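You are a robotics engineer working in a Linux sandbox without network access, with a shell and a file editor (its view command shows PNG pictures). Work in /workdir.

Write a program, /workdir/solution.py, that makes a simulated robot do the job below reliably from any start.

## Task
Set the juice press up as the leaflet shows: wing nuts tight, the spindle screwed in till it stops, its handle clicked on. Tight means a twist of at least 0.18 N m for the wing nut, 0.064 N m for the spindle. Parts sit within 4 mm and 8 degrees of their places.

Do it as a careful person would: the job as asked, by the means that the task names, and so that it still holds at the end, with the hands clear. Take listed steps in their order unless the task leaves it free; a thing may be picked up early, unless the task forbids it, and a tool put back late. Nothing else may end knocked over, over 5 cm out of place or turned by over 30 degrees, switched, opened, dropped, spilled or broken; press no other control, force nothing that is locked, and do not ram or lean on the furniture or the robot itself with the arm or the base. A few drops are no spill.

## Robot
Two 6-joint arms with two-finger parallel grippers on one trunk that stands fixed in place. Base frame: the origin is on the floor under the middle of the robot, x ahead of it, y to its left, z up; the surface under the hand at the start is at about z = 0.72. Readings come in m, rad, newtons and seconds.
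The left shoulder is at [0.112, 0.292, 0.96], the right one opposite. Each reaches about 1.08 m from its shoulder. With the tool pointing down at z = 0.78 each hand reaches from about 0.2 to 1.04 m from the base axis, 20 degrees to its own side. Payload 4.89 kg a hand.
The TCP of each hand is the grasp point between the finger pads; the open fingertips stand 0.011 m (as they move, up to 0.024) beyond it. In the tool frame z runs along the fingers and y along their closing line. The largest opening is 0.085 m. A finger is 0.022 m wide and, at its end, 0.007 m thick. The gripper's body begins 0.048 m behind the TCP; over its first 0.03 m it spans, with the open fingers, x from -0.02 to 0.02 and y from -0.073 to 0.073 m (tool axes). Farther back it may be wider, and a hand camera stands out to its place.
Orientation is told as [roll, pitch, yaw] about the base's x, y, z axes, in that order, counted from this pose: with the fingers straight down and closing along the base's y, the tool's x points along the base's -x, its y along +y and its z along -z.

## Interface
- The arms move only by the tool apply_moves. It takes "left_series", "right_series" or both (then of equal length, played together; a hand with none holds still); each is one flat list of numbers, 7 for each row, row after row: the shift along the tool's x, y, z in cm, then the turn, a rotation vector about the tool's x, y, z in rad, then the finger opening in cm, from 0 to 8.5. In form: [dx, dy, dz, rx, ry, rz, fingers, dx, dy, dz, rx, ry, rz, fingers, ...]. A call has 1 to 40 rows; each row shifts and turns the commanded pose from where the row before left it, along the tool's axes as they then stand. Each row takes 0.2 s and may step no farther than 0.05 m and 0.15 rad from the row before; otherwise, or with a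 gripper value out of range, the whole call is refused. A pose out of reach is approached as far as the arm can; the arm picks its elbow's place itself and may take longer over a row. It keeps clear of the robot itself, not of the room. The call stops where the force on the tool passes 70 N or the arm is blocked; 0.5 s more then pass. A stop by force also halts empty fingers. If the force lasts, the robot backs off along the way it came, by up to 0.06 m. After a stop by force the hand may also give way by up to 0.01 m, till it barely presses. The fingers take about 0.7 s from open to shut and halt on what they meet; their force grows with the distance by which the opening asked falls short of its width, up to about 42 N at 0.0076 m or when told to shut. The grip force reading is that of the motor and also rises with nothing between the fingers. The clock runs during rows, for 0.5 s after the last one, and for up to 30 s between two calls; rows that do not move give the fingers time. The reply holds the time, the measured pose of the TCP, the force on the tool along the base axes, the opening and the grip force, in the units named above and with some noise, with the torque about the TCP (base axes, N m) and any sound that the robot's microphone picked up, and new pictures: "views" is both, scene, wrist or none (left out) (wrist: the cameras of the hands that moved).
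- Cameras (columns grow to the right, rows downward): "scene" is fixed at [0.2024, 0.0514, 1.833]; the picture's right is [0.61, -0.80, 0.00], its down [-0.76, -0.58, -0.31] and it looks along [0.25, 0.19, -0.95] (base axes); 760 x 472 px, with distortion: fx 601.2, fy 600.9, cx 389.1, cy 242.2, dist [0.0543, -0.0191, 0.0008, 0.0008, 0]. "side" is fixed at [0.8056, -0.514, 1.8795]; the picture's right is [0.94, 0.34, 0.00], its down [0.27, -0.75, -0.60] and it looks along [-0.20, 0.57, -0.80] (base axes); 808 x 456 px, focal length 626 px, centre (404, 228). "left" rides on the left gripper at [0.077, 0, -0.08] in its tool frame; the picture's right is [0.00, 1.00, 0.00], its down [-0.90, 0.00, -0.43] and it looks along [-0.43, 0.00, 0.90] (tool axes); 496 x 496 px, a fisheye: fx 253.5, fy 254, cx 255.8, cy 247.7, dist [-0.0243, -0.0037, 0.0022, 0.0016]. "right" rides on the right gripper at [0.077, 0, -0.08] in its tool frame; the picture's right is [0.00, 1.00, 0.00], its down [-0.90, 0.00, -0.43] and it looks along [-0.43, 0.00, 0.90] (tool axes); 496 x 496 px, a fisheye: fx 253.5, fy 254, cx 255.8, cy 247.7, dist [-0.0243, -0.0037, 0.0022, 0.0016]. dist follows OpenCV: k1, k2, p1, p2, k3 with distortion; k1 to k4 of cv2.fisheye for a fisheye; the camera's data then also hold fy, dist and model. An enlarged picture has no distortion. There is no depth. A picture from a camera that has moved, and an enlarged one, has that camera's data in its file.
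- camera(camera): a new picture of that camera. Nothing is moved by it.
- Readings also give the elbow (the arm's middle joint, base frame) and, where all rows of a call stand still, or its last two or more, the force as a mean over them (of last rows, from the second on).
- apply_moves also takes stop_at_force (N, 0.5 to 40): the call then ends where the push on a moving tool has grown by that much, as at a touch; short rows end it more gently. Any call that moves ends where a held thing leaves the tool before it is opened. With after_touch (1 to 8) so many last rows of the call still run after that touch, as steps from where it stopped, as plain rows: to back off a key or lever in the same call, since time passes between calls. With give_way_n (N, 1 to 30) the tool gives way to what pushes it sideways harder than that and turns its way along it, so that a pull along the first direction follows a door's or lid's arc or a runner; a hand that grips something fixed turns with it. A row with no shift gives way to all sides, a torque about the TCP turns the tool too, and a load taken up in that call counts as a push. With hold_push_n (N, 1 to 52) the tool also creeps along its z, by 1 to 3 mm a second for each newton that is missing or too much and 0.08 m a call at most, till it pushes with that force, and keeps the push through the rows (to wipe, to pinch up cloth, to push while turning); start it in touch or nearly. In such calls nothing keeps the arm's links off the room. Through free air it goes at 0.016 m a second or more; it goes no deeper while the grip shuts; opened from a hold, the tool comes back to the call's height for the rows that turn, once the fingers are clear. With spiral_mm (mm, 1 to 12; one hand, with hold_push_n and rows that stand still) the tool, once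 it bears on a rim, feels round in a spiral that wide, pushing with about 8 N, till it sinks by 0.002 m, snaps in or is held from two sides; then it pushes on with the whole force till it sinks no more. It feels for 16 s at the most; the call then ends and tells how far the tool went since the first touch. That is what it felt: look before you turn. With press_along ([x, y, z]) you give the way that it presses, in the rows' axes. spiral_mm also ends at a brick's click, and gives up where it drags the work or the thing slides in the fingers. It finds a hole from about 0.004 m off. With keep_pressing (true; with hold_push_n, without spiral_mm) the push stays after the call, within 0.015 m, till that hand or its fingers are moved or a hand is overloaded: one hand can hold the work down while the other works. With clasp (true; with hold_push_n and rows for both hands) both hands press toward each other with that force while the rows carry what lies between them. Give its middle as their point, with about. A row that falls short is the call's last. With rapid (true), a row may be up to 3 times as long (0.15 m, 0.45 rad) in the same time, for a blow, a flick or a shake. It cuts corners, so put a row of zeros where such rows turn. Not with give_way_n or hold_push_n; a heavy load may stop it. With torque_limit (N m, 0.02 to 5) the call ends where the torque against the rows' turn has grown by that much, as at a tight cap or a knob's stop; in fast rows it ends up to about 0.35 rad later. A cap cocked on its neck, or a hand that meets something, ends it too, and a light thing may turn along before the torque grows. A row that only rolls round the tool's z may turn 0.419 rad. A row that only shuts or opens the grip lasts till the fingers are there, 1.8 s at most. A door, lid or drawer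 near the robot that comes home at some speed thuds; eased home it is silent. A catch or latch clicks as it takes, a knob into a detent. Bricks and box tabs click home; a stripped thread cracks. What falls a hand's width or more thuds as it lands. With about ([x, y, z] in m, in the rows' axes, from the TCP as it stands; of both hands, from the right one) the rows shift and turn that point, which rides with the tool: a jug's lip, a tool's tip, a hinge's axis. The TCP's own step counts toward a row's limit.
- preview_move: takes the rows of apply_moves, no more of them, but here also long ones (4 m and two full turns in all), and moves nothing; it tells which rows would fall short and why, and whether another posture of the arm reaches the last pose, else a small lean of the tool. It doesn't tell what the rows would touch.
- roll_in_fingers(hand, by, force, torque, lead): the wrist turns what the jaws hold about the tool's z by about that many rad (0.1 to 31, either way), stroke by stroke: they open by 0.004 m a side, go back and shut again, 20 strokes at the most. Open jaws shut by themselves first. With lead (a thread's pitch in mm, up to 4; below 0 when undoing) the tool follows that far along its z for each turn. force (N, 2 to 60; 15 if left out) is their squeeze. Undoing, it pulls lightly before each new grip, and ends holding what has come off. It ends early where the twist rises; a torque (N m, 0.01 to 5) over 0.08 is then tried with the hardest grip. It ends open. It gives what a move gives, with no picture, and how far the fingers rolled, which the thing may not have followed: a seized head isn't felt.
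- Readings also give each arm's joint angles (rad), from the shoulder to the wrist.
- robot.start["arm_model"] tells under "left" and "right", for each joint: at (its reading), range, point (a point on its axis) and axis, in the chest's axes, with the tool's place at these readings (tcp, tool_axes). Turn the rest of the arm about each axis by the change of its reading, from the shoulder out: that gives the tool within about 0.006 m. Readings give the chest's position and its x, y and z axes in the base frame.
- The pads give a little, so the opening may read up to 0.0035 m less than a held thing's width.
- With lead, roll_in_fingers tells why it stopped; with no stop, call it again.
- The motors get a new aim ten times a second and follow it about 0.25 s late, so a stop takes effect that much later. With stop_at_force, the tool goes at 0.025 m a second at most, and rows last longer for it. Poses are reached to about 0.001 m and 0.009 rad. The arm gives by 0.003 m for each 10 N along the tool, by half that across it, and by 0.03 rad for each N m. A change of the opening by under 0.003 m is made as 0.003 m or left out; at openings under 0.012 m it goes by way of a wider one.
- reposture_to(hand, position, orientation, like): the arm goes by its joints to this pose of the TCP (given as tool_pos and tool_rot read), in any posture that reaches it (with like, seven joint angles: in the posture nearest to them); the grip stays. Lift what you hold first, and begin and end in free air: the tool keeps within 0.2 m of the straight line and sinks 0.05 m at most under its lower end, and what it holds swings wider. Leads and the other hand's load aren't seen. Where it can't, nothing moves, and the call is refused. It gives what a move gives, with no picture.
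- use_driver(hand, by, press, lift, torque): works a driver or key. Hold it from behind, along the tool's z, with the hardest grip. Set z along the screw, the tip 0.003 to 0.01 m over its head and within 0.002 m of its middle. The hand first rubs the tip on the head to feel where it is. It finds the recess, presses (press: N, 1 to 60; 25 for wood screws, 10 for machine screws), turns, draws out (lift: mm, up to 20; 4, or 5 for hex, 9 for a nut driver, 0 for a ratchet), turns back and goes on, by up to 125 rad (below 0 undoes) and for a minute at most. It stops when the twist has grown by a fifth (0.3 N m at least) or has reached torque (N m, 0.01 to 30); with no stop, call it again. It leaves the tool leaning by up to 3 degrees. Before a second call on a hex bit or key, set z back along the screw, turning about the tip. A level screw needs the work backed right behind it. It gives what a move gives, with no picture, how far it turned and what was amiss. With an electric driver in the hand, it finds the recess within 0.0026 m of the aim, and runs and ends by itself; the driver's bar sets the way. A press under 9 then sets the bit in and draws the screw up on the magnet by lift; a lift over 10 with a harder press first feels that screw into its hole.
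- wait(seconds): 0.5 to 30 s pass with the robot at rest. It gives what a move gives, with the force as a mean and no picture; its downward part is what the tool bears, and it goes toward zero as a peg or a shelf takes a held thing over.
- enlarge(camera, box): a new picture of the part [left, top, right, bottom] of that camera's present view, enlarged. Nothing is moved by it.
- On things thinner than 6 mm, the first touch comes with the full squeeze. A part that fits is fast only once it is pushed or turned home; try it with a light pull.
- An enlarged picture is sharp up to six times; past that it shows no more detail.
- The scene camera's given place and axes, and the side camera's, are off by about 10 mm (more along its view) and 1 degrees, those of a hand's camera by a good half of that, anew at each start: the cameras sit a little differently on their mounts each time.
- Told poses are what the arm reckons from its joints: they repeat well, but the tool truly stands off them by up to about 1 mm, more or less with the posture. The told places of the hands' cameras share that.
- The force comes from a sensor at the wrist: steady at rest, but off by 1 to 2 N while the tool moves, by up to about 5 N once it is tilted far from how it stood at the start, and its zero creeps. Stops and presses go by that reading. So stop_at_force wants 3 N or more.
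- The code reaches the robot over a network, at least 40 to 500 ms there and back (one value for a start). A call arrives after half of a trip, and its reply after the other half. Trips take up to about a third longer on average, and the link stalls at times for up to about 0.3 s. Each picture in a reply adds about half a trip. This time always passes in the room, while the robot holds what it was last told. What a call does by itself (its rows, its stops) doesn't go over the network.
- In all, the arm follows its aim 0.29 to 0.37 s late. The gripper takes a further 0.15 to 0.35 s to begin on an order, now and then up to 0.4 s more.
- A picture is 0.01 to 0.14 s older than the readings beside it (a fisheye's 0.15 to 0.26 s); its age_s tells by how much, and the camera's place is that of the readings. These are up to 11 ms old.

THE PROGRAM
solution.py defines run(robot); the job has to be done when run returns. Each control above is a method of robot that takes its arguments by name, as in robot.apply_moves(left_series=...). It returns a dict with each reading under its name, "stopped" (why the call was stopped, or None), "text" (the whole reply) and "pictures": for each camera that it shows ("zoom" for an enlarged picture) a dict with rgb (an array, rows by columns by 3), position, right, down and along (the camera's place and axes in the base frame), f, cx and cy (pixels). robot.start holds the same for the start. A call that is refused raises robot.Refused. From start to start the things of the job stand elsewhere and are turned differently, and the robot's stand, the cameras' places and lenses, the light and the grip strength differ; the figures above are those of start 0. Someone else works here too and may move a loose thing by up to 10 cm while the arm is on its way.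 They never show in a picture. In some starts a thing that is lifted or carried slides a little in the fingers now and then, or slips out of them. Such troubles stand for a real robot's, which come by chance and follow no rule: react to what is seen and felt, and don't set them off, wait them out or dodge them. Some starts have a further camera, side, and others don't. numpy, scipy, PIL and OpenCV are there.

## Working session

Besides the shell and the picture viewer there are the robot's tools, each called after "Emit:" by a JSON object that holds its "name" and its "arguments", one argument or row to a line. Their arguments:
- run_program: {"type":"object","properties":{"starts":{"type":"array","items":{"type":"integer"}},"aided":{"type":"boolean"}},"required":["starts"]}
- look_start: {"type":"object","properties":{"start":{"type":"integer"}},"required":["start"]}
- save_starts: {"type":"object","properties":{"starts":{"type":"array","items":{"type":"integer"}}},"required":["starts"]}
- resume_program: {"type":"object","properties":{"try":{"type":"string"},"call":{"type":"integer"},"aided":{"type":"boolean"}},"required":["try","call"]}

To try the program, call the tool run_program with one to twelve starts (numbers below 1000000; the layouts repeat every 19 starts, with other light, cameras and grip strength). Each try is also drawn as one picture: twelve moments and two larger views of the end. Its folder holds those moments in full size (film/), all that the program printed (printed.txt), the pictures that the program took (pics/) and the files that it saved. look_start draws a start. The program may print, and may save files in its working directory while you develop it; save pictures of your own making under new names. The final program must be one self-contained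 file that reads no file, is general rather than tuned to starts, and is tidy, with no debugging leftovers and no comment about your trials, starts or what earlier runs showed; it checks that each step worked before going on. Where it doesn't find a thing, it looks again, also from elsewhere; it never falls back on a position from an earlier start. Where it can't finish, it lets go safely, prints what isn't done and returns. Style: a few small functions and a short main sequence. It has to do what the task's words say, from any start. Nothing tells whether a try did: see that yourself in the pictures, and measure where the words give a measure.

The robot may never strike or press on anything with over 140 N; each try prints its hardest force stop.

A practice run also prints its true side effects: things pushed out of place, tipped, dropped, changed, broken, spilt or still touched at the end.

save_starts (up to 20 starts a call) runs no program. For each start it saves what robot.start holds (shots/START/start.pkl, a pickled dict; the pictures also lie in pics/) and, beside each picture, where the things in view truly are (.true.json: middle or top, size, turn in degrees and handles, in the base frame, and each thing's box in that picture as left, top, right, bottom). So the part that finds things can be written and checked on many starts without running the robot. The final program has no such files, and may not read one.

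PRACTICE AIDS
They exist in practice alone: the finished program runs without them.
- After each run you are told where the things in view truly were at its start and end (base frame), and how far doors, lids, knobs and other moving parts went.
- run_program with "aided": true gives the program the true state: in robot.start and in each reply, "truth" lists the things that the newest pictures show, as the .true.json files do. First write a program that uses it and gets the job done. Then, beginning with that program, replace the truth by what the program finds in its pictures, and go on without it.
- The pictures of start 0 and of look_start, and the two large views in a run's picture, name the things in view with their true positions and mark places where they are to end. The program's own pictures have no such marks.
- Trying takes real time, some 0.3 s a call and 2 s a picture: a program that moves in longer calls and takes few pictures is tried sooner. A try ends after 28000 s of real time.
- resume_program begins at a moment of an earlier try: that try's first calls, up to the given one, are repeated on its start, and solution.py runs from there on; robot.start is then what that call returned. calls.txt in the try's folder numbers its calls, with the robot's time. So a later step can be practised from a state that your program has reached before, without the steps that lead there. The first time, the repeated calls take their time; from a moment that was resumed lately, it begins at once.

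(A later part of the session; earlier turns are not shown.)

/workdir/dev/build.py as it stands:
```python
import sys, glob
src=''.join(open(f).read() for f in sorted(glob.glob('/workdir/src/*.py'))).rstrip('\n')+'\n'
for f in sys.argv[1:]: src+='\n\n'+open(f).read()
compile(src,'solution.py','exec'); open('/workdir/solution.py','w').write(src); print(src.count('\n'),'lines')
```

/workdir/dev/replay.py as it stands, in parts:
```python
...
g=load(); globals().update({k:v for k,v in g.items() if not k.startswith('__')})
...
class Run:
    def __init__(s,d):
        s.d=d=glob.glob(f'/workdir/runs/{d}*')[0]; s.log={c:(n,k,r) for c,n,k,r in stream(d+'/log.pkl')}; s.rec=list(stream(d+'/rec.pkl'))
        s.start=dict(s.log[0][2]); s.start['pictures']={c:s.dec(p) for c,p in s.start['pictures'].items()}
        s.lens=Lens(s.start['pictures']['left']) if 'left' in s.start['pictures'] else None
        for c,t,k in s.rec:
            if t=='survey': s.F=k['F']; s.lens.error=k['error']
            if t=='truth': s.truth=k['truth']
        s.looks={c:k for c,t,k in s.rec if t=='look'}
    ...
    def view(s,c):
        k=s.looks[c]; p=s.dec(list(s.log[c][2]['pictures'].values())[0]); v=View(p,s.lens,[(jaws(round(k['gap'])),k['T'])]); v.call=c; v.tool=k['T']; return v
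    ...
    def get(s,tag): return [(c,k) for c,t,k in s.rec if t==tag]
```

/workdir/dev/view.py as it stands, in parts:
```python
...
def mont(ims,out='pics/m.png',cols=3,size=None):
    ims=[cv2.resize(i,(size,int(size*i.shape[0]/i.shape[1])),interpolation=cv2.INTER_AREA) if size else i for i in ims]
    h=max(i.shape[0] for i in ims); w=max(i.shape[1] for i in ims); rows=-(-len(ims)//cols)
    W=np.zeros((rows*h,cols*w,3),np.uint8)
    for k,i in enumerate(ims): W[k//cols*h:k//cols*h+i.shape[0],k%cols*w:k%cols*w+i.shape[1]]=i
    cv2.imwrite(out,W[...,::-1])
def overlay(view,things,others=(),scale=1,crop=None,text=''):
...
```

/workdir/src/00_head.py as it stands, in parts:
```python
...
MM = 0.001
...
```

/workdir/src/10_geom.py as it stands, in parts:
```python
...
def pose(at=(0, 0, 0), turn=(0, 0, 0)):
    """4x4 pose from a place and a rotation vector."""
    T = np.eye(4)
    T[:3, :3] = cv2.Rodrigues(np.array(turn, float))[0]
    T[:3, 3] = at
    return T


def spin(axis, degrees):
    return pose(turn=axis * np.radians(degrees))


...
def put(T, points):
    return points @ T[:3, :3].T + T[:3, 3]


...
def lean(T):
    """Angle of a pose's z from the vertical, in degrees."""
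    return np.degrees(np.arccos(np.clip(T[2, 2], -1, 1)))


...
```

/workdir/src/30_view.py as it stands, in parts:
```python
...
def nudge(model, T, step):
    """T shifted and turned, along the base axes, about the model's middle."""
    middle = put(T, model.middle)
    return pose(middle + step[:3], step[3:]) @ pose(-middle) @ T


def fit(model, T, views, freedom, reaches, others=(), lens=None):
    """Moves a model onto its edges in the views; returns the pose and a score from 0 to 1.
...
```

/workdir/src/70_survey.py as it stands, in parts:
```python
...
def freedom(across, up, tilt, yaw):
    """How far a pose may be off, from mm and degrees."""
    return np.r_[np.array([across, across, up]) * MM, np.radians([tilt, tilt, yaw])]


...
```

View /workdir/pics/m.png

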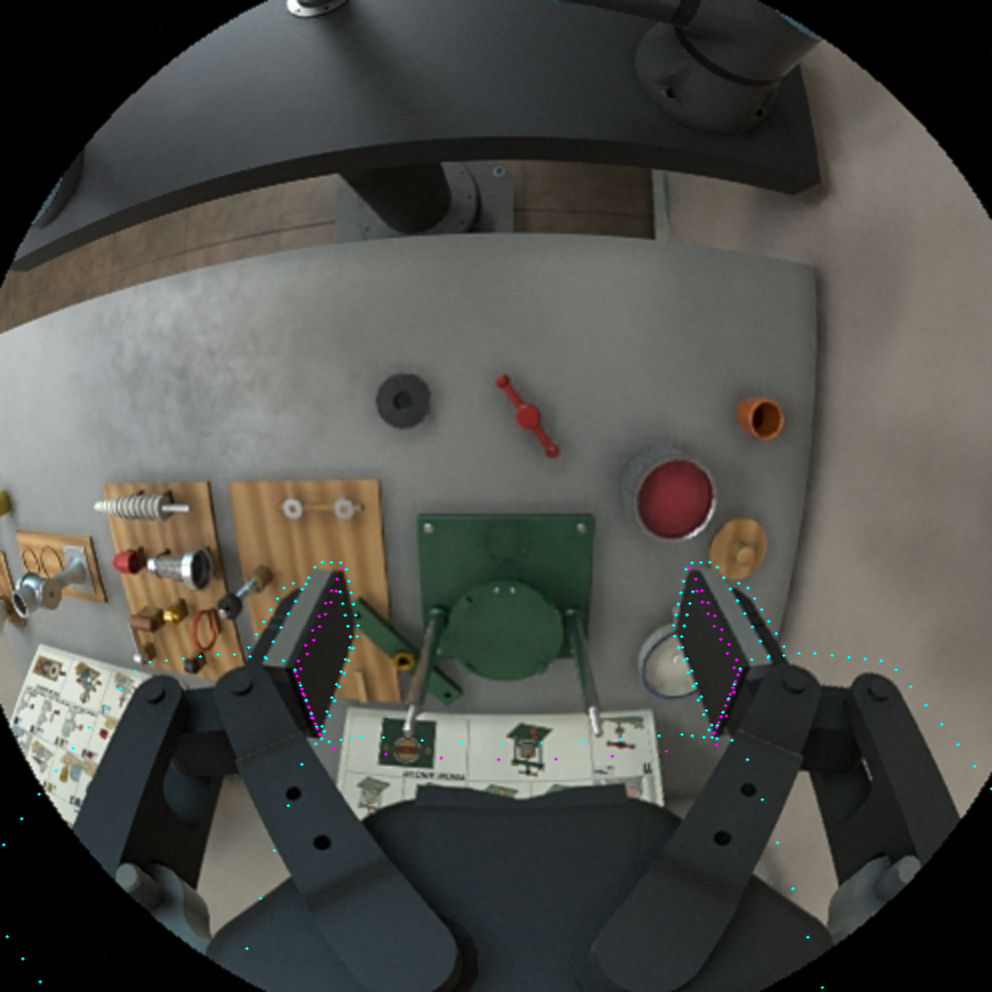

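Emit:
{"name": "run_program", "arguments": {
  "starts": [0,1,2,3,4,5,6,8,10,11,12,13],
  "aided": true
}}

```text
start 0: the program ran to its end; ended at 116 s after 68 calls; force stops 0; side effects: none; picture: runs/007_start0/film.png
truly, at the start (base frame, m): juice beaker middle [0.422, 0.456, 0.741], turned -54.0 degrees; juice pan middle [0.624, 0.44, 0.732], turned 19.0 degrees; drain disc middle [0.379, 0.183, 0.725], turned -52.0 degrees; press basket middle [0.324, 0.316, 0.757], turned 106.0 degrees; pressing plate middle [0.552, 0.585, 0.736], turned -8.0 degrees; cross beam middle [0.69, 0.022, 0.751], turned -90.0 degrees; washer middle [0.445, 0.082, 0.738], turned -90.0 degrees; washer middle [0.445, 0.017, 0.738], turned -90.0 degrees; wing nut middle [0.68, 0.162, 0.728], turned 125.0 degrees; wing nut middle [0.563, -0.079, 0.736], turned 1.0 degrees; spindle middle [0.535, -0.043, 0.784], turned -90.0 degrees; press handle middle [0.678, 0.264, 0.729], turned 69.0 degrees; mill seal middle [0.61, -0.14, 0.76], turned -13.0 degrees; cone sieve middle [0.52, -0.164, 0.76], turned 89.0 degrees; parts board middle [0.568, 0.022, 0.74], turned -90.0 degrees; brass collar middle [0.595, -0.195, 0.76], turned -124.0 degrees
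truly, at the end (base frame, m): juice beaker middle [0.422, 0.456, 0.741], turned -54.0 degrees; juice pan middle [0.624, 0.44, 0.732], turned 19.0 degrees; drain disc middle [0.379, 0.183, 0.725], turned -52.0 degrees; press basket middle [0.324, 0.316, 0.757], turned 106.0 degrees; pressing plate middle [0.552, 0.585, 0.736], turned -8.0 degrees; cross beam middle [0.69, 0.022, 0.751], turned -90.0 degrees; washer middle [0.445, 0.082, 0.738], turned -90.0 degrees; washer middle [0.445, 0.017, 0.738], turned -90.0 degrees; wing nut middle [0.68, 0.162, 0.728], turned 125.0 degrees; wing nut middle [0.563, -0.079, 0.736], turned 1.0 degrees; spindle middle [0.535, -0.043, 0.784], turned -90.0 degrees; press handle middle [0.678, 0.264, 0.729], turned 69.0 degrees; peel cup middle [0.445, -0.655, 0.746], turned -90.0 degrees

start 1: the program ran to its end; ended at 109 s after 68 calls; force stops 0; side effects: none; picture: runs/007_start1/film.png
truly, at the start (base frame, m): juice beaker middle [0.436, 0.496, 0.741], turned 162.0 degrees; juice pan middle [0.7, 0.5, 0.732], turned -95.0 degrees; drain disc middle [0.601, 0.16, 0.733], turned -26.0 degrees; press basket middle [0.395, 0.344, 0.757], turned -108.0 degrees; pressing plate middle [0.562, 0.518, 0.736], turned -16.0 degrees; cross beam middle [0.709, 0.007, 0.746], turned -8.0 degrees; washer middle [0.495, 0.132, 0.738], turned -90.0 degrees; washer middle [0.495, 0.067, 0.738], turned -90.0 degrees; wing nut middle [0.358, -0.02, 0.728], turned 179.0 degrees; wing nut middle [0.362, 0.182, 0.728], turned 51.0 degrees; spindle middle [0.585, 0.007, 0.784], turned -90.0 degrees; press handle middle [0.739, 0.228, 0.729], turned -112.0 degrees; cone sieve middle [0.57, -0.114, 0.76], turned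 89.0 degrees
truly, at the end (base frame, m): juice beaker middle [0.436, 0.496, 0.741], turned 162.0 degrees; juice pan middle [0.7, 0.5, 0.732], turned -95.0 degrees; drain disc middle [0.601, 0.16, 0.733], turned -26.0 degrees; press basket middle [0.395, 0.344, 0.757], turned -108.0 degrees; pressing plate middle [0.562, 0.518, 0.736], turned -16.0 degrees; cross beam middle [0.709, 0.007, 0.746], turned -8.0 degrees; washer middle [0.495, 0.132, 0.738], turned -90.0 degrees; washer middle [0.495, 0.067, 0.738], turned -90.0 degrees; wing nut middle [0.358, -0.02, 0.728], turned 179.0 degrees; wing nut middle [0.362, 0.182, 0.728], turned 51.0 degrees; spindle middle [0.585, 0.007, 0.784], turned -90.0 degrees; press handle middle [0.739, 0.228, 0.729], turned -112.0 degrees; parts board middle [0.618, 0.072, 0.74], turned -90.0 degrees; leaflet middle [0.884, 0.302, 0.853], turned -90.0 degrees; mill seal middle [0.66, -0.09, 0.76], turned -13.0 degrees; cone sieve middle [0.57, -0.114, 0.76], turned 89.0 degrees

start 2: the program ran to its end; ended at 101 s after 68 calls; force stops 0; side effects: none; picture: runs/007_start2/film.png
truly, at the start (base frame, m): juice beaker middle [0.422, 0.52, 0.741], turned 93.0 degrees; juice pan middle [0.734, 0.385, 0.732], turned -97.0 degrees; drain disc middle [0.44, 0.033, 0.725], turned 154.0 degrees; press basket middle [0.401, 0.276, 0.757], turned 131.0 degrees; pressing plate middle [0.743, 0.502, 0.736], turned -89.0 degrees; cross beam middle [0.485, -0.033, 0.742], turned 121.0 degrees; washer middle [0.526, 0.04, 0.738], turned -89.0 degrees; washer middle [0.527, -0.025, 0.738], turned -89.0 degrees; wing nut middle [0.735, -0.09, 0.736], turned -103.0 degrees; wing nut middle [0.541, 0.187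, 0.729], turned 163.0 degrees; spindle middle [0.618, -0.084, 0.784], turned -89.0 degrees; press handle middle [0.681, 0.062, 0.737], turned 39.0 degrees; parts board middle [0.649, -0.018, 0.74], turned -89.0 degrees
truly, at the end (base frame, m): juice beaker middle [0.422, 0.52, 0.741], turned 93.0 degrees; juice pan middle [0.734, 0.385, 0.732], turned -97.0 degrees; drain disc middle [0.44, 0.033, 0.725], turned 154.0 degrees; press basket middle [0.401, 0.276, 0.757], turned 131.0 degrees; pressing plate middle [0.743, 0.502, 0.736], turned -89.0 degrees; cross beam middle [0.485, -0.033, 0.742], turned 121.0 degrees; washer middle [0.526, 0.04, 0.738], turned -89.0 degrees; washer middle [0.527, -0.025, 0.738], turned -89.0 degrees; wing nut middle [0.735, -0.09, 0.736], turned -103.0 degrees; wing nut middle [0.541, 0.187, 0.729], turned 163.0 degrees; spindle middle [0.618, -0.084, 0.784], turned -89.0 degrees; press handle middle [0.681, 0.062, 0.737], turned 39.0 degrees; parts board middle [0.649, -0.018, 0.74], turned -89.0 degrees; cone sieve middle [0.62, -0.214, 0.76], turned 89.0 degrees; mill seal middle [0.71, -0.19, 0.76], turned -13.0 degrees; brass collar middle [0.695, -0.245, 0.76], turned -124.0 degrees

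start 3: the program ran to its end; ended at 104 s after 68 calls; force stops 0; side effects: none; picture: runs/007_start3/film.png
truly, at the start (base frame, m): juice beaker middle [0.491, 0.372, 0.741], turned -82.0 degrees; juice pan middle [0.718, 0.438, 0.732], turned 83.0 degrees; drain disc middle [0.401, -0.04, 0.725], turned -136.0 degrees; press basket middle [0.382, 0.423, 0.757], turned 160.0 degrees; pressing plate middle [0.541, 0.52, 0.736], turned -94.0 degrees; cross beam middle [0.498, 0.076, 0.747], turned -10.0 degrees; washer middle [0.545, 0.082, 0.739], turned -90.0 degrees; washer middle [0.545, 0.017, 0.738], turned -90.0 degrees; wing nut middle [0.877, -0.019, 0.728], turned 22.0 degrees; wing nut middle [0.797, 0.213, 0.728], turned -93.0 degrees; spindle middle [0.635, -0.043, 0.784], turned -90.0 degrees; press handle middle [0.453, 0.21, 0.729], turned 90.0 degrees; parts board middle [0.668, 0.022, 0.74], turned -90.0 degrees
truly, at the end (base frame, m): juice beaker middle [0.491, 0.372, 0.741], turned -82.0 degrees; juice pan middle [0.718, 0.438, 0.732], turned 83.0 degrees; drain disc middle [0.401, -0.04, 0.725], turned -136.0 degrees; press basket middle [0.382, 0.423, 0.757], turned 160.0 degrees; pressing plate middle [0.541, 0.52, 0.736], turned -94.0 degrees; cross beam middle [0.498, 0.076, 0.747], turned -10.0 degrees; washer middle [0.545, 0.082, 0.739], turned -90.0 degrees; washer middle [0.545, 0.017, 0.738], turned -90.0 degrees; wing nut middle [0.877, -0.019, 0.728], turned 22.0 degrees; wing nut middle [0.797, 0.213, 0.728], turned -93.0 degrees; spindle middle [0.635, -0.043, 0.784], turned -90.0 degrees; press handle middle [0.453, 0.21, 0.729], turned 90.0 degrees; leaflet middle [0.934, 0.252, 0.853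], turned -90.0 degrees; parts board middle [0.668, 0.022, 0.74], turned -90.0 degrees; mill seal middle [0.71, -0.14, 0.76], turned -13.0 degrees; cone sieve middle [0.62, -0.164, 0.76], turned 89.0 degrees

start 4: the program ran to its end; ended at 108 s after 68 calls; force stops 0; side effects: none; picture: runs/007_start4/film.png
truly, at the start (base frame, m): juice beaker middle [0.809, 0.399, 0.741], turned -1.0 degrees; juice pan middle [0.789, 0.528, 0.732], turned -47.0 degrees; drain disc middle [0.513, 0.125, 0.725], turned 12.0 degrees; press basket middle [0.636, 0.421, 0.757], turned -89.0 degrees; pressing plate middle [0.499, 0.414, 0.736], turned 92.0 degrees; cross beam middle [0.572, 0.059, 0.746], turned 89.0 degrees; washer middle [0.592, 0.082, 0.739], turned -91.0 degrees; washer middle [0.593, 0.017, 0.74], turned -90.0 degrees; wing nut middle [0.418, 0.07, 0.728], turned 166.0 degrees; wing nut middle [0.649, 0.023, 0.736], turned 125.0 degrees; spindle middle [0.685, -0.043, 0.784], turned -90.0 degrees; press handle middle [0.807, 0.198, 0.734], turned 165.0 degrees; cone sieve middle [0.67, -0.164, 0.76], turned 89.0 degrees; parts board middle [0.717, 0.022, 0.74], turned -90.0 degrees; auger middle [0.59, -0.214, 0.76], turned -96.0 degrees; mill seal middle [0.76, -0.14, 0.76], turned -13.0 degrees
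truly, at the end (base frame, m): juice beaker middle [0.809, 0.399, 0.741], turned -1.0 degrees; juice pan middle [0.789, 0.528, 0.732], turned -47.0 degrees; drain disc middle [0.513, 0.125, 0.725], turned 12.0 degrees; press basket middle [0.636, 0.421, 0.757], turned -89.0 degrees; pressing plate middle [0.499, 0.414, 0.736], turned 92.0 degrees; cross beam middle [0.572, 0.059, 0.746], turned 89.0 degrees; washer middle [0.592, 0.082, 0.739], turned -91.0 degrees; washer middle [0.593, 0.017, 0.74], turned -90.0 degrees; wing nut middle [0.418, 0.07, 0.728], turned 166.0 degrees; wing nut middle [0.649, 0.023, 0.736], turned 125.0 degrees; spindle middle [0.685, -0.043, 0.784], turned -90.0 degrees; press handle middle [0.807, 0.198, 0.734], turned 165.0 degrees; leaflet middle [0.984, 0.252, 0.853], turned -90.0 degrees

start 5: the program ran to its end; ended at 101 s after 68 calls; force stops 0; side effects: none; picture: runs/007_start5/film.png
truly, at the start (base frame, m): juice beaker middle [0.366, 0.485, 0.741], turned 83.0 degrees; juice pan middle [0.689, 0.469, 0.732], turned -86.0 degrees; drain disc middle [0.315, 0.133, 0.725], turned -165.0 degrees; press basket middle [0.408, 0.282, 0.757], turned -172.0 degrees; pressing plate middle [0.664, 0.592, 0.736], turned 169.0 degrees; cross beam middle [0.754, 0.188, 0.738], turned 86.0 degrees; washer middle [0.495, 0.082, 0.738], turned -90.0 degrees; washer middle [0.495, 0.017, 0.738], turned -90.0 degrees; wing nut middle [0.432, -0.048, 0.728], turned 177.0 degrees; wing nut middle [0.679, 0.141, 0.728], turned -149.0 degrees; spindle middle [0.585, -0.043, 0.784], turned -90.0 degrees; press handle middle [0.595, 0.048, 0.737], turned -120.0 degrees; parts board middle [0.618, 0.022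, 0.74], turned -90.0 degrees; cone sieve middle [0.57, -0.164, 0.76], turned 89.0 degrees; mill seal middle [0.66, -0.14, 0.76], turned -13.0 degrees; brass collar middle [0.645, -0.195, 0.76], turned -124.0 degrees
truly, at the end (base frame, m): juice beaker middle [0.366, 0.485, 0.741], turned 83.0 degrees; juice pan middle [0.689, 0.469, 0.732], turned -86.0 degrees; drain disc middle [0.315, 0.133, 0.725], turned -165.0 degrees; press basket middle [0.408, 0.282, 0.757], turned -172.0 degrees; pressing plate middle [0.664, 0.592, 0.736], turned 169.0 degrees; cross beam middle [0.754, 0.188, 0.738], turned 86.0 degrees; washer middle [0.495, 0.082, 0.738], turned -90.0 degrees; washer middle [0.495, 0.017, 0.738], turned -90.0 degrees; wing nut middle [0.432, -0.048, 0.728], turned 177.0 degrees; wing nut middle [0.679, 0.141, 0.728], turned -149.0 degrees; spindle middle [0.585, -0.043, 0.784], turned -90.0 degrees; press handle middle [0.595, 0.048, 0.737], turned -120.0 degrees; leaflet middle [0.884, 0.252, 0.853], turned -90.0 degrees; parts board middle [0.618, 0.022, 0.74], turned -90.0 degrees; mill seal middle [0.66, -0.14, 0.76], turned -13.0 degrees; cone sieve middle [0.57, -0.164, 0.76], turned 89.0 degrees

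start 6: the program ran to its end; ended at 97 s after 68 calls; force stops 0; side effects: none; picture: runs/007_start6/film.png
truly, at the start (base frame, m): juice beaker middle [0.486, 0.348, 0.741], turned -63.0 degrees; juice pan middle [0.819, 0.389, 0.732], turned -94.0 degrees; drain disc middle [0.73, 0.022, 0.733], turned -90.0 degrees; press basket middle [0.611, 0.496, 0.757], turned -53.0 degrees; pressing plate middle [0.97, 0.516, 0.736], turned -102.0 degrees; cross beam middle [0.719, 0.012, 0.752], turned -144.0 degrees; washer middle [0.645, 0.032, 0.738], turned -90.0 degrees; washer middle [0.645, -0.033, 0.739], turned -91.0 degrees; wing nut middle [0.929, -0.053, 0.728], turned -5.0 degrees; wing nut middle [0.916, -0.107, 0.736], turned 51.0 degrees; spindle middle [0.735, -0.093, 0.784], turned -90.0 degrees; press handle middle [0.535, 0.15, 0.729], turned 152.0 degrees
truly, at the end (base frame, m): juice beaker middle [0.486, 0.348, 0.741], turned -63.0 degrees; juice pan middle [0.819, 0.389, 0.732], turned -94.0 degrees; drain disc middle [0.73, 0.022, 0.733], turned -90.0 degrees; press basket middle [0.611, 0.496, 0.757], turned -53.0 degrees; pressing plate middle [0.97, 0.516, 0.736], turned -102.0 degrees; cross beam middle [0.719, 0.012, 0.752], turned -144.0 degrees; washer middle [0.645, 0.032, 0.738], turned -90.0 degrees; washer middle [0.645, -0.033, 0.739], turned -91.0 degrees; wing nut middle [0.929, -0.053, 0.728], turned -5.0 degrees; wing nut middle [0.916, -0.107, 0.736], turned 51.0 degrees; spindle middle [0.735, -0.093, 0.784], turned -90.0 degrees; press handle middle [0.535, 0.15, 0.729], turned 152.0 degrees; leaflet middle [1.034, 0.202, 0.853], turned -90.0 degrees

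start 8: the program ran to its end; ended at 101 s after 68 calls; force stops 0; side effects: none; picture: runs/007_start8/film.png
truly, at the start (base frame, m): juice beaker middle [0.446, 0.442, 0.741], turned 20.0 degrees; juice pan middle [0.788, 0.416, 0.732], turned -86.0 degrees; drain disc middle [0.491, -0.033, 0.725], turned 178.0 degrees; press basket middle [0.504, 0.265, 0.757], turned -48.0 degrees; pressing plate middle [0.58, 0.399, 0.736], turned -148.0 degrees; cross beam middle [0.84, -0.028, 0.751], turned -90.0 degrees; washer middle [0.595, 0.032, 0.738], turned -90.0 degrees; washer middle [0.595, -0.033, 0.738], turned -90.0 degrees; wing nut middle [0.791, -0.041, 0.736], turned 49.0 degrees; wing nut middle [0.553, 0.027, 0.728], turned -101.0 degrees; spindle middle [0.685, -0.093, 0.784], turned -90.0 degrees; press handle middle [0.725, 0.067, 0.737], turned 28.0 degrees
truly, at the end (base frame, m): juice beaker middle [0.446, 0.442, 0.741], turned 20.0 degrees; juice pan middle [0.788, 0.416, 0.732], turned -86.0 degrees; drain disc middle [0.491, -0.033, 0.725], turned 178.0 degrees; press basket middle [0.504, 0.265, 0.757], turned -48.0 degrees; pressing plate middle [0.58, 0.399, 0.736], turned -148.0 degrees; cross beam middle [0.84, -0.028, 0.751], turned -90.0 degrees; washer middle [0.595, 0.032, 0.738], turned -90.0 degrees; washer middle [0.595, -0.033, 0.738], turned -90.0 degrees; wing nut middle [0.791, -0.041, 0.736], turned 49.0 degrees; wing nut middle [0.553, 0.027, 0.728], turned -101.0 degrees; spindle middle [0.685, -0.093, 0.784], turned -90.0 degrees; press handle middle [0.725, 0.067, 0.737], turned 28.0 degrees; parts board middle [0.718, -0.028, 0.74], turned -90.0 degrees; cone sieve middle [0.67,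 -0.214, 0.76], turned 89.0 degrees; mill seal middle [0.76, -0.19, 0.76], turned -13.0 degrees; brass collar middle [0.745, -0.245, 0.76], turned -124.0 degrees

start 10: the program ran to its end; ended at 123 s after 68 calls; force stops 0; side effects: none; picture: runs/007_start10/film.png
truly, at the start (base frame, m): juice beaker middle [0.616, 0.48, 0.741], turned -100.0 degrees; juice pan middle [0.927, 0.421, 0.732], turned -108.0 degrees; drain disc middle [0.651, -0.127, 0.725], turned -6.0 degrees; press basket middle [0.671, 0.263, 0.757], turned 148.0 degrees; pressing plate middle [0.782, 0.447, 0.736], turned 86.0 degrees; cross beam middle [0.959, 0.089, 0.743], turned 83.0 degrees; washer middle [0.745, 0.032, 0.738], turned -90.0 degrees; washer middle [0.745, -0.033, 0.738], turned -90.0 degrees; wing nut middle [0.605, 0.081, 0.728], turned 163.0 degrees; wing nut middle [0.889, -0.005, 0.736], turned -162.0 degrees; spindle middle [0.835, -0.093, 0.784], turned -90.0 degrees; press handle middle [0.869, 0.074, 0.737], turned -47.0 degrees
truly, at the end (base frame, m): juice beaker middle [0.616, 0.48, 0.741], turned -100.0 degrees; juice pan middle [0.927, 0.421, 0.732], turned -108.0 degrees; drain disc middle [0.651, -0.127, 0.725], turned -6.0 degrees; press basket middle [0.671, 0.263, 0.757], turned 148.0 degrees; pressing plate middle [0.782, 0.447, 0.736], turned 86.0 degrees; cross beam middle [0.959, 0.089, 0.743], turned 83.0 degrees; washer middle [0.745, 0.032, 0.738], turned -90.0 degrees; washer middle [0.745, -0.033, 0.738], turned -90.0 degrees; wing nut middle [0.605, 0.081, 0.728], turned 163.0 degrees; wing nut middle [0.889, -0.005, 0.736], turned -162.0 degrees; spindle middle [0.835, -0.093, 0.784], turned -90.0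 degrees; press handle middle [0.869, 0.074, 0.737], turned -47.0 degrees; parts board middle [0.868, -0.028, 0.74], turned -90.0 degrees; mill seal middle [0.91, -0.19, 0.76], turned -13.0 degrees; leaflet middle [1.134, 0.202, 0.853], turned -90.0 degrees; cone sieve middle [0.82, -0.214, 0.76], turned 89.0 degrees

start 11: the program ran to its end; ended at 104 s after 68 calls; force stops 0; side effects: none; picture: runs/007_start11/film.png
truly, at the start (base frame, m): juice beaker middle [0.434, 0.277, 0.741], turned 124.0 degrees; juice pan middle [0.68, 0.388, 0.732], turned -93.0 degrees; drain disc middle [0.668, 0.044, 0.733], turned 175.0 degrees; press basket middle [0.532, 0.389, 0.757], turned -59.0 degrees; pressing plate middle [0.75, 0.518, 0.736], turned -117.0 degrees; cross beam middle [0.831, -0.069, 0.747], turned -2.0 degrees; washer middle [0.532, 0.037, 0.738], turned -91.0 degrees; washer middle [0.531, -0.028, 0.738], turned -91.0 degrees; wing nut middle [0.795, -0.117, 0.736], turned -57.0 degrees; wing nut middle [0.399, 0.148, 0.728], turned -115.0 degrees; spindle middle [0.62, -0.089, 0.784], turned -91.0 degrees; press handle middle [0.766, 0.225, 0.734], turned 40.0 degrees; cone sieve middle [0.62, -0.214, 0.76], turned 89.0 degrees; parts board middle [0.654, -0.025, 0.74], turned -91.0 degrees; auger middle [0.54, -0.264, 0.76], turned -96.0 degrees
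truly, at the end (base frame, m): juice beaker middle [0.434, 0.277, 0.741], turned 124.0 degrees; juice pan middle [0.68, 0.388, 0.732], turned -93.0 degrees; drain disc middle [0.668, 0.044, 0.733], turned 175.0 degrees; press basket middle [0.532, 0.389, 0.757], turned -59.0 degrees; pressing plate middle [0.75, 0.518, 0.736], turned -117.0 degrees; cross beam middle [0.831, -0.069, 0.747], turned -2.0 degrees; washer middle [0.532, 0.037, 0.738], turned -91.0 degrees; washer middle [0.531, -0.028, 0.738], turned -91.0 degrees; wing nut middle [0.795, -0.117, 0.736], turned -57.0 degrees; wing nut middle [0.399, 0.148, 0.728], turned -115.0 degrees; spindle middle [0.62, -0.089, 0.784], turned -91.0 degrees; press handle middle [0.766, 0.225, 0.734], turned 40.0 degrees; leaflet middle [0.934, 0.202, 0.853], turned -90.0 degrees

start 12: the program ran to its end; ended at 109 s after 68 calls; force stops 0; side effects: none; picture: runs/007_start12/film.png
truly, at the start (base frame, m): juice beaker middle [0.516, 0.586, 0.741], turned -102.0 degrees; juice pan middle [0.75, 0.493, 0.732], turned -91.0 degrees; drain disc middle [0.608, 0.482, 0.725], turned 46.0 degrees; press basket middle [0.452, 0.472, 0.757], turned -114.0 degrees; pressing plate middle [0.69, 0.613, 0.736], turned -88.0 degrees; cross beam middle [0.782, 0.176, 0.745], turned 105.0 degrees; washer middle [0.545, 0.132, 0.738], turned -90.0 degrees; washer middle [0.545, 0.067, 0.738], turned -90.0 degrees; wing nut middle [0.539, 0.0, 0.736], turned 24.0 degrees; wing nut middle [0.422, 0.165, 0.728], turned -123.0 degrees; spindle middle [0.635, 0.007, 0.784], turned -90.0 degrees; press handle middle [0.69, 0.138, 0.737], turned -124.0 degrees; cone sieve middle [0.62, -0.114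, 0.76], turned 89.0 degrees; auger middle [0.54, -0.164, 0.76], turned -96.0 degrees; mill seal middle [0.71, -0.09, 0.76], turned -13.0 degrees; parts board middle [0.668, 0.072, 0.74], turned -90.0 degrees
truly, at the end (base frame, m): juice beaker middle [0.516, 0.586, 0.741], turned -102.0 degrees; juice pan middle [0.75, 0.493, 0.732], turned -91.0 degrees; drain disc middle [0.608, 0.482, 0.725], turned 46.0 degrees; press basket middle [0.452, 0.472, 0.757], turned -114.0 degrees; pressing plate middle [0.69, 0.613, 0.736], turned -88.0 degrees; cross beam middle [0.782, 0.176, 0.745], turned 105.0 degrees; washer middle [0.545, 0.132, 0.738], turned -90.0 degrees; washer middle [0.545, 0.067, 0.738], turned -90.0 degrees; wing nut middle [0.539, 0.0, 0.736], turned 24.0 degrees; wing nut middle [0.422, 0.165, 0.728], turned -123.0 degrees; spindle middle [0.635, 0.007, 0.784], turned -90.0 degrees; press handle middle [0.69, 0.138, 0.737], turned -124.0 degrees; parts board middle [0.668, 0.072, 0.74], turned -90.0 degrees; auger middle [0.54, -0.164, 0.76], turned -96.0 degrees; cone sieve middle [0.62, -0.114, 0.76], turned 89.0 degrees; peel cup middle [0.545, -0.605, 0.746], turned -90.0 degrees

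start 13: the program ran to its end; ended at 102 s after 68 calls; force stops 0; side effects: none; picture: runs/007_start13/film.png
truly, at the start (base frame, m): juice beaker middle [0.566, 0.541, 0.741], turned 6.0 degrees; juice pan middle [0.707, 0.555, 0.732], turned -99.0 degrees; drain disc middle [0.527, 0.227, 0.73], turned -81.0 degrees; press basket middle [0.512, 0.341, 0.757], turned 29.0 degrees; pressing plate middle [0.651, 0.687, 0.736], turned 21.0 degrees; cross beam middle [0.809, 0.099, 0.751], turned 84.0 degrees; washer middle [0.555, 0.167, 0.738], turned -87.0 degrees; washer middle [0.559, 0.102, 0.738], turned -87.0 degrees; wing nut middle [0.831, 0.334, 0.728], turned -144.0 degrees; wing nut middle [0.648, 0.212, 0.736], turned 125.0 degrees; spindle middle [0.651, 0.046, 0.784], turned -87.0 degrees; press handle middle [0.566, 0.031, 0.737], turned 10.0 degrees; auger middle [0.59, -0.114, 0.76], turned -96.0 degrees; cone sieve middle [0.67, -0.064, 0.76], turned 89.0 degrees; parts board middle [0.681, 0.113, 0.74], turned -87.0 degrees
truly, at the end (base frame, m): juice beaker middle [0.566, 0.541, 0.741], turned 6.0 degrees; juice pan middle [0.707, 0.555, 0.732], turned -99.0 degrees; drain disc middle [0.527, 0.227, 0.73], turned -81.0 degrees; press basket middle [0.512, 0.341, 0.757], turned 29.0 degrees; pressing plate middle [0.651, 0.687, 0.736], turned 21.0 degrees; cross beam middle [0.809, 0.099, 0.751], turned 84.0 degrees; washer middle [0.555, 0.167, 0.738], turned -87.0 degrees; washer middle [0.559, 0.102, 0.738], turned -87.0 degrees; wing nut middle [0.831, 0.334, 0.728], turned -144.0 degrees; wing nut middle [0.648, 0.212, 0.736], turned 125.0 degrees; spindle middle [0.651, 0.046, 0.784], turned -87.0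 degrees; press handle middle [0.566, 0.031, 0.737], turned 10.0 degrees
```

```bash
cd /workdir; for d in runs/007_*; do echo -n "$d "; tail -2 $d/notes.txt | cut -c1-200; done
```

```text
runs/007_start0 [20 39s] frame [0.5746, 0.2623, 0.7207] [-0.0, -0.0, 0.001] 0.5607 [0.001, -0.0002, 0.0043] [-0.0042, 0.0127, 0.001]
runs/007_start1 [20 35s] frame [0.625, 0.3124, 0.7202] [0.0, -0.0, -0.0001] 0.4913 [-0.0032, -0.0012, -0.0133] [0.0018, 0.0053, 0.0111]
runs/007_start10 [20 39s] frame [0.8754, 0.2118, 0.7197] [-0.0, -0.0, -0.0012] 0.5823 [-0.0012, -0.0033, 0.0022] [0.0085, -0.0048, 0.0096]
runs/007_start11 [20 35s] frame [0.6759, 0.2127, 0.7195] [0.0, -0.0, 0.0007] 0.5073 [-0.0004, 0.0011, 0.0085] [-0.0066, -0.0129, -0.0009]
runs/007_start12 [20 36s] frame [0.6752, 0.3118, 0.7199] [-0.0, -0.0, 0.0] 0.5108 [0.0011, -0.001, 0.0145] [0.004, 0.0036, -0.0104]
runs/007_start13 [20 34s] frame [0.725, 0.3611, 0.72] [-0.0, -0.0, -0.0015] 0.5872 [-0.0022, 0.0004, -0.0065] [0.0119, 0.0078, 0.0165]
runs/007_start2 [20 34s] frame [0.6751, 0.2118, 0.72] [-0.0, -0.0, 0.0007] 0.5129 [0.0034, -0.0003, -0.0118] [0.0049, -0.0033, -0.0034]
runs/007_start3 [20 35s] frame [0.6756, 0.2622, 0.7208] [0.0, -0.0, 0.0004] 0.5084 [0.0009, 0.0055, -0.0124] [0.0033, -0.001, -0.0105]
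runs/007_start4 [20 35s] frame [0.7244, 0.2617, 0.7196] [-0.0, 0.0, -0.0002] 0.5512 [-0.0104, -0.0015, -0.0067] [-0.0041, 0.0009, 0.0011]
runs/007_start5 [20 33s] frame [0.6244, 0.2621, 0.7192] [-0.0, 0.0, 0.001] 0.4885 [-0.0082, 0.0011, 0.0023] [-0.0119, -0.0106, 0.0085]
runs/007_start6 [20 33s] frame [0.7751, 0.212, 0.7198] [0.0, -0.0, 0.0002] 0.4785 [0.0024, -0.0042, -0.0101] [-0.0046, 0.0095, 0.0006]
runs/007_start8 [20 34s] frame [0.7252, 0.2118, 0.7194] [-0.0, 0.0, 0.0007] 0.5424 [-0.0017, 0.0058, -0.004] [0.0037, 0.0024, -0.0002]
```

```bash
cd /workdir
cat > dev/closeups.py <<'EOF'
exec(open('/workdir/dev/replay.py').read())
NAMES = {'juice beaker': 'BEAKER', 'juice pan': 'PAN', 'drain disc': 'DISC', 'press basket': 'BASKET', 'pressing plate': 'PLATE', 'cross beam': 'BEAM', 'washer': 'WASHER', 'wing nut': 'NUT', 'spindle': 'SPINDLE', 'press handle': 'HANDLE','parts board':'BOARD'}
STARTS=[0,1,2,3,4,5,6,8,10,11,12,13]
def run_of(s):
    R=Run.__new__(Run); Run.__init__(R,f'007_start{s}/'); return R
def closeups(R):
    C=R.get('closeup'); out=[]
    for (c,k),(c2,_) in zip(C[::2],C[1::2]):
        t=min((t for t in R.truth if t['name'] in NAMES),key=lambda t:np.linalg.norm(np.array(t['centre'])-k['p']))
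        calls=[min(x for x in R.looks if x>cc) for cc in (c,c2)]
        out.append((NAMES[t['name']],t,calls))
    return out
def from_truth(m,t):
    T=spin(Z,t['yaw']+(-90 if m.name=='pan' else 90 if m.name=='parts board' else 0))
    if m.name=='wing nut': T=T@spin(X,90)
    return pose(np.array(t['centre'])-put(T,m.middle))@T
EOF
cat > /tmp/t.py <<'EOF'
exec(open('/workdir/dev/closeups.py').read())
R=run_of(8); ims=[]
for n,t,calls in closeups(R):
    m=g[n]; V=[R.view(c) for c in calls]; best=None
    for flip in ((0,180) if n in('NUT','PAN') else (0,)):
        T0=nudge(m,from_truth(m,t),np.r_[0,0,0,0,0,np.radians(flip)])
        T,s=fit(m,T0,V,freedom(4,4,5,10),np.array([4,3,2,1.2,.8,.5])*MM)
        if best is None or s>best[1]: best=(T,s,flip)
    T,s,flip=best
    print(n,round(s,2),flip,((put(T,m.middle)-t['centre'])*1000).round(1),round(lean(T),1))
    if n not in [i[0] for i in ims]: ims.append((n,overlay(V[1],[(m,T)],scale=2,crop=420)))
mont([i[1] for i in ims if i[0]!='WASHER'],cols=3)
EOF
python /tmp/t.py
```

```text
Traceback (most recent call last):
  File "/tmp/t.py", line 2, in <module>
    R=run_of(8); ims=[]
  File "<string>", line 5, in run_of
  File "<string>", line 11, in __init__
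  File "<string>", line 5, in stream
FileNotFoundError: [Errno 2] No such file or directory: '/workdir/runs/007_start8/film/log.pkl'
```

View /workdir/pics/m.png

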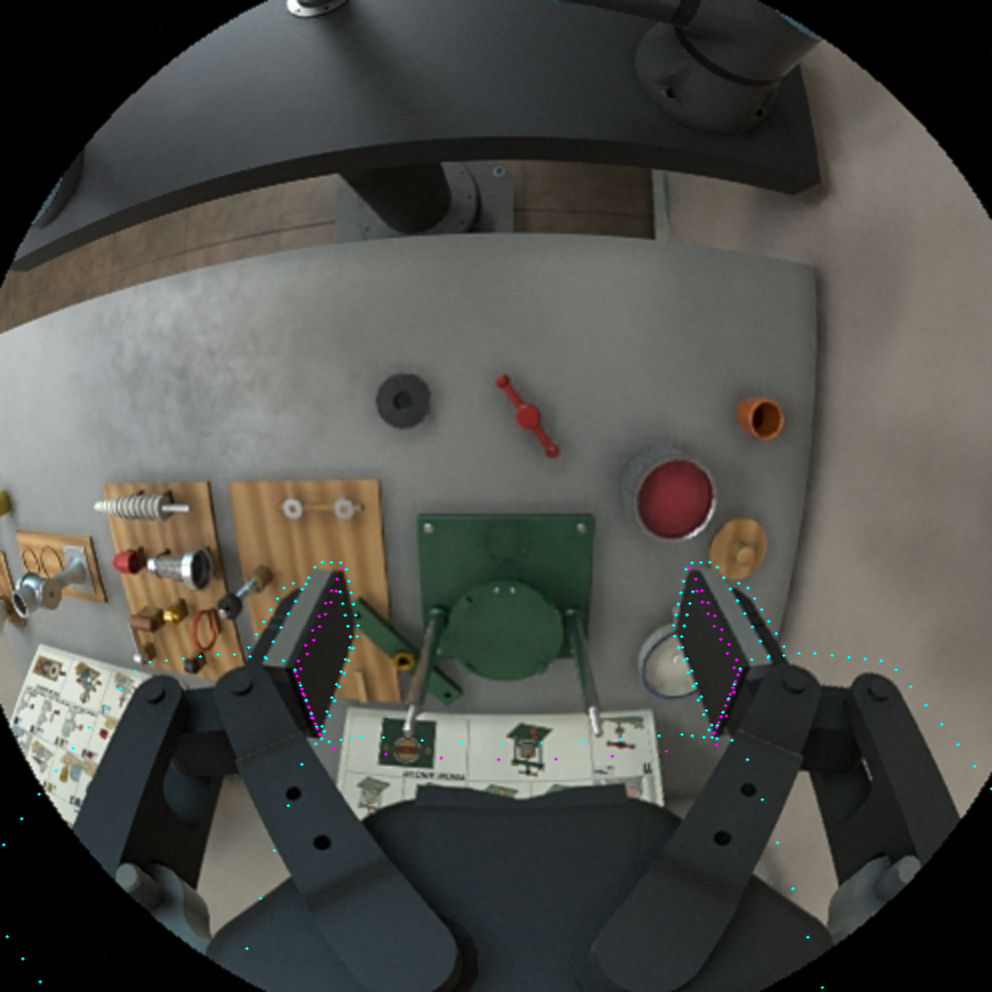

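```bash
cd /workdir && sed -i "s|s.d=d=glob.glob(f'/workdir/runs/{d}\*')\[0\]|s.d=d=(glob.glob(f'/workdir/runs/{d}')+glob.glob(f'/workdir/runs/{d}*'))[0]|" dev/replay.py && sed -i "s|R=Run.__new__(Run); Run.__init__(R,f'007_start{s}/'); return R|return Run(f'007_start{s}')|" dev/closeups.py && python /tmp/t.py
```

```text
PAN 0.51 180 [-0.2  0.1  0.7] 1.2
PLATE 0.44 0 [-1.7 -0.8  1.8] 1.7
BEAKER 0.65 0 [ 0.2 -0.2  0.8] 0.2
BASKET 0.44 0 [-0.4  0.2  0.2] 0.8
NUT 0.32 0 [ 2.3  0.6 -4.2] 99.8
DISC 0.59 0 [-0.1 -0.6  0.1] 0.7
WASHER 0.82 0 [ 0.  -0.   0.7] 1.7
WASHER 0.8 0 [ 0.2 -0.1 -0. ] 2.0
SPINDLE 0.63 0 [0.8 0.2 0.5] 0.9
NUT 0.72 0 [ 0.7 -0.2 -0.6] 90.3
BEAM 0.62 0 [ 0.2 -0.1 -0.8] 0.3
HANDLE 0.63 0 [-0.4 -0.3  0.4] 1.8
```

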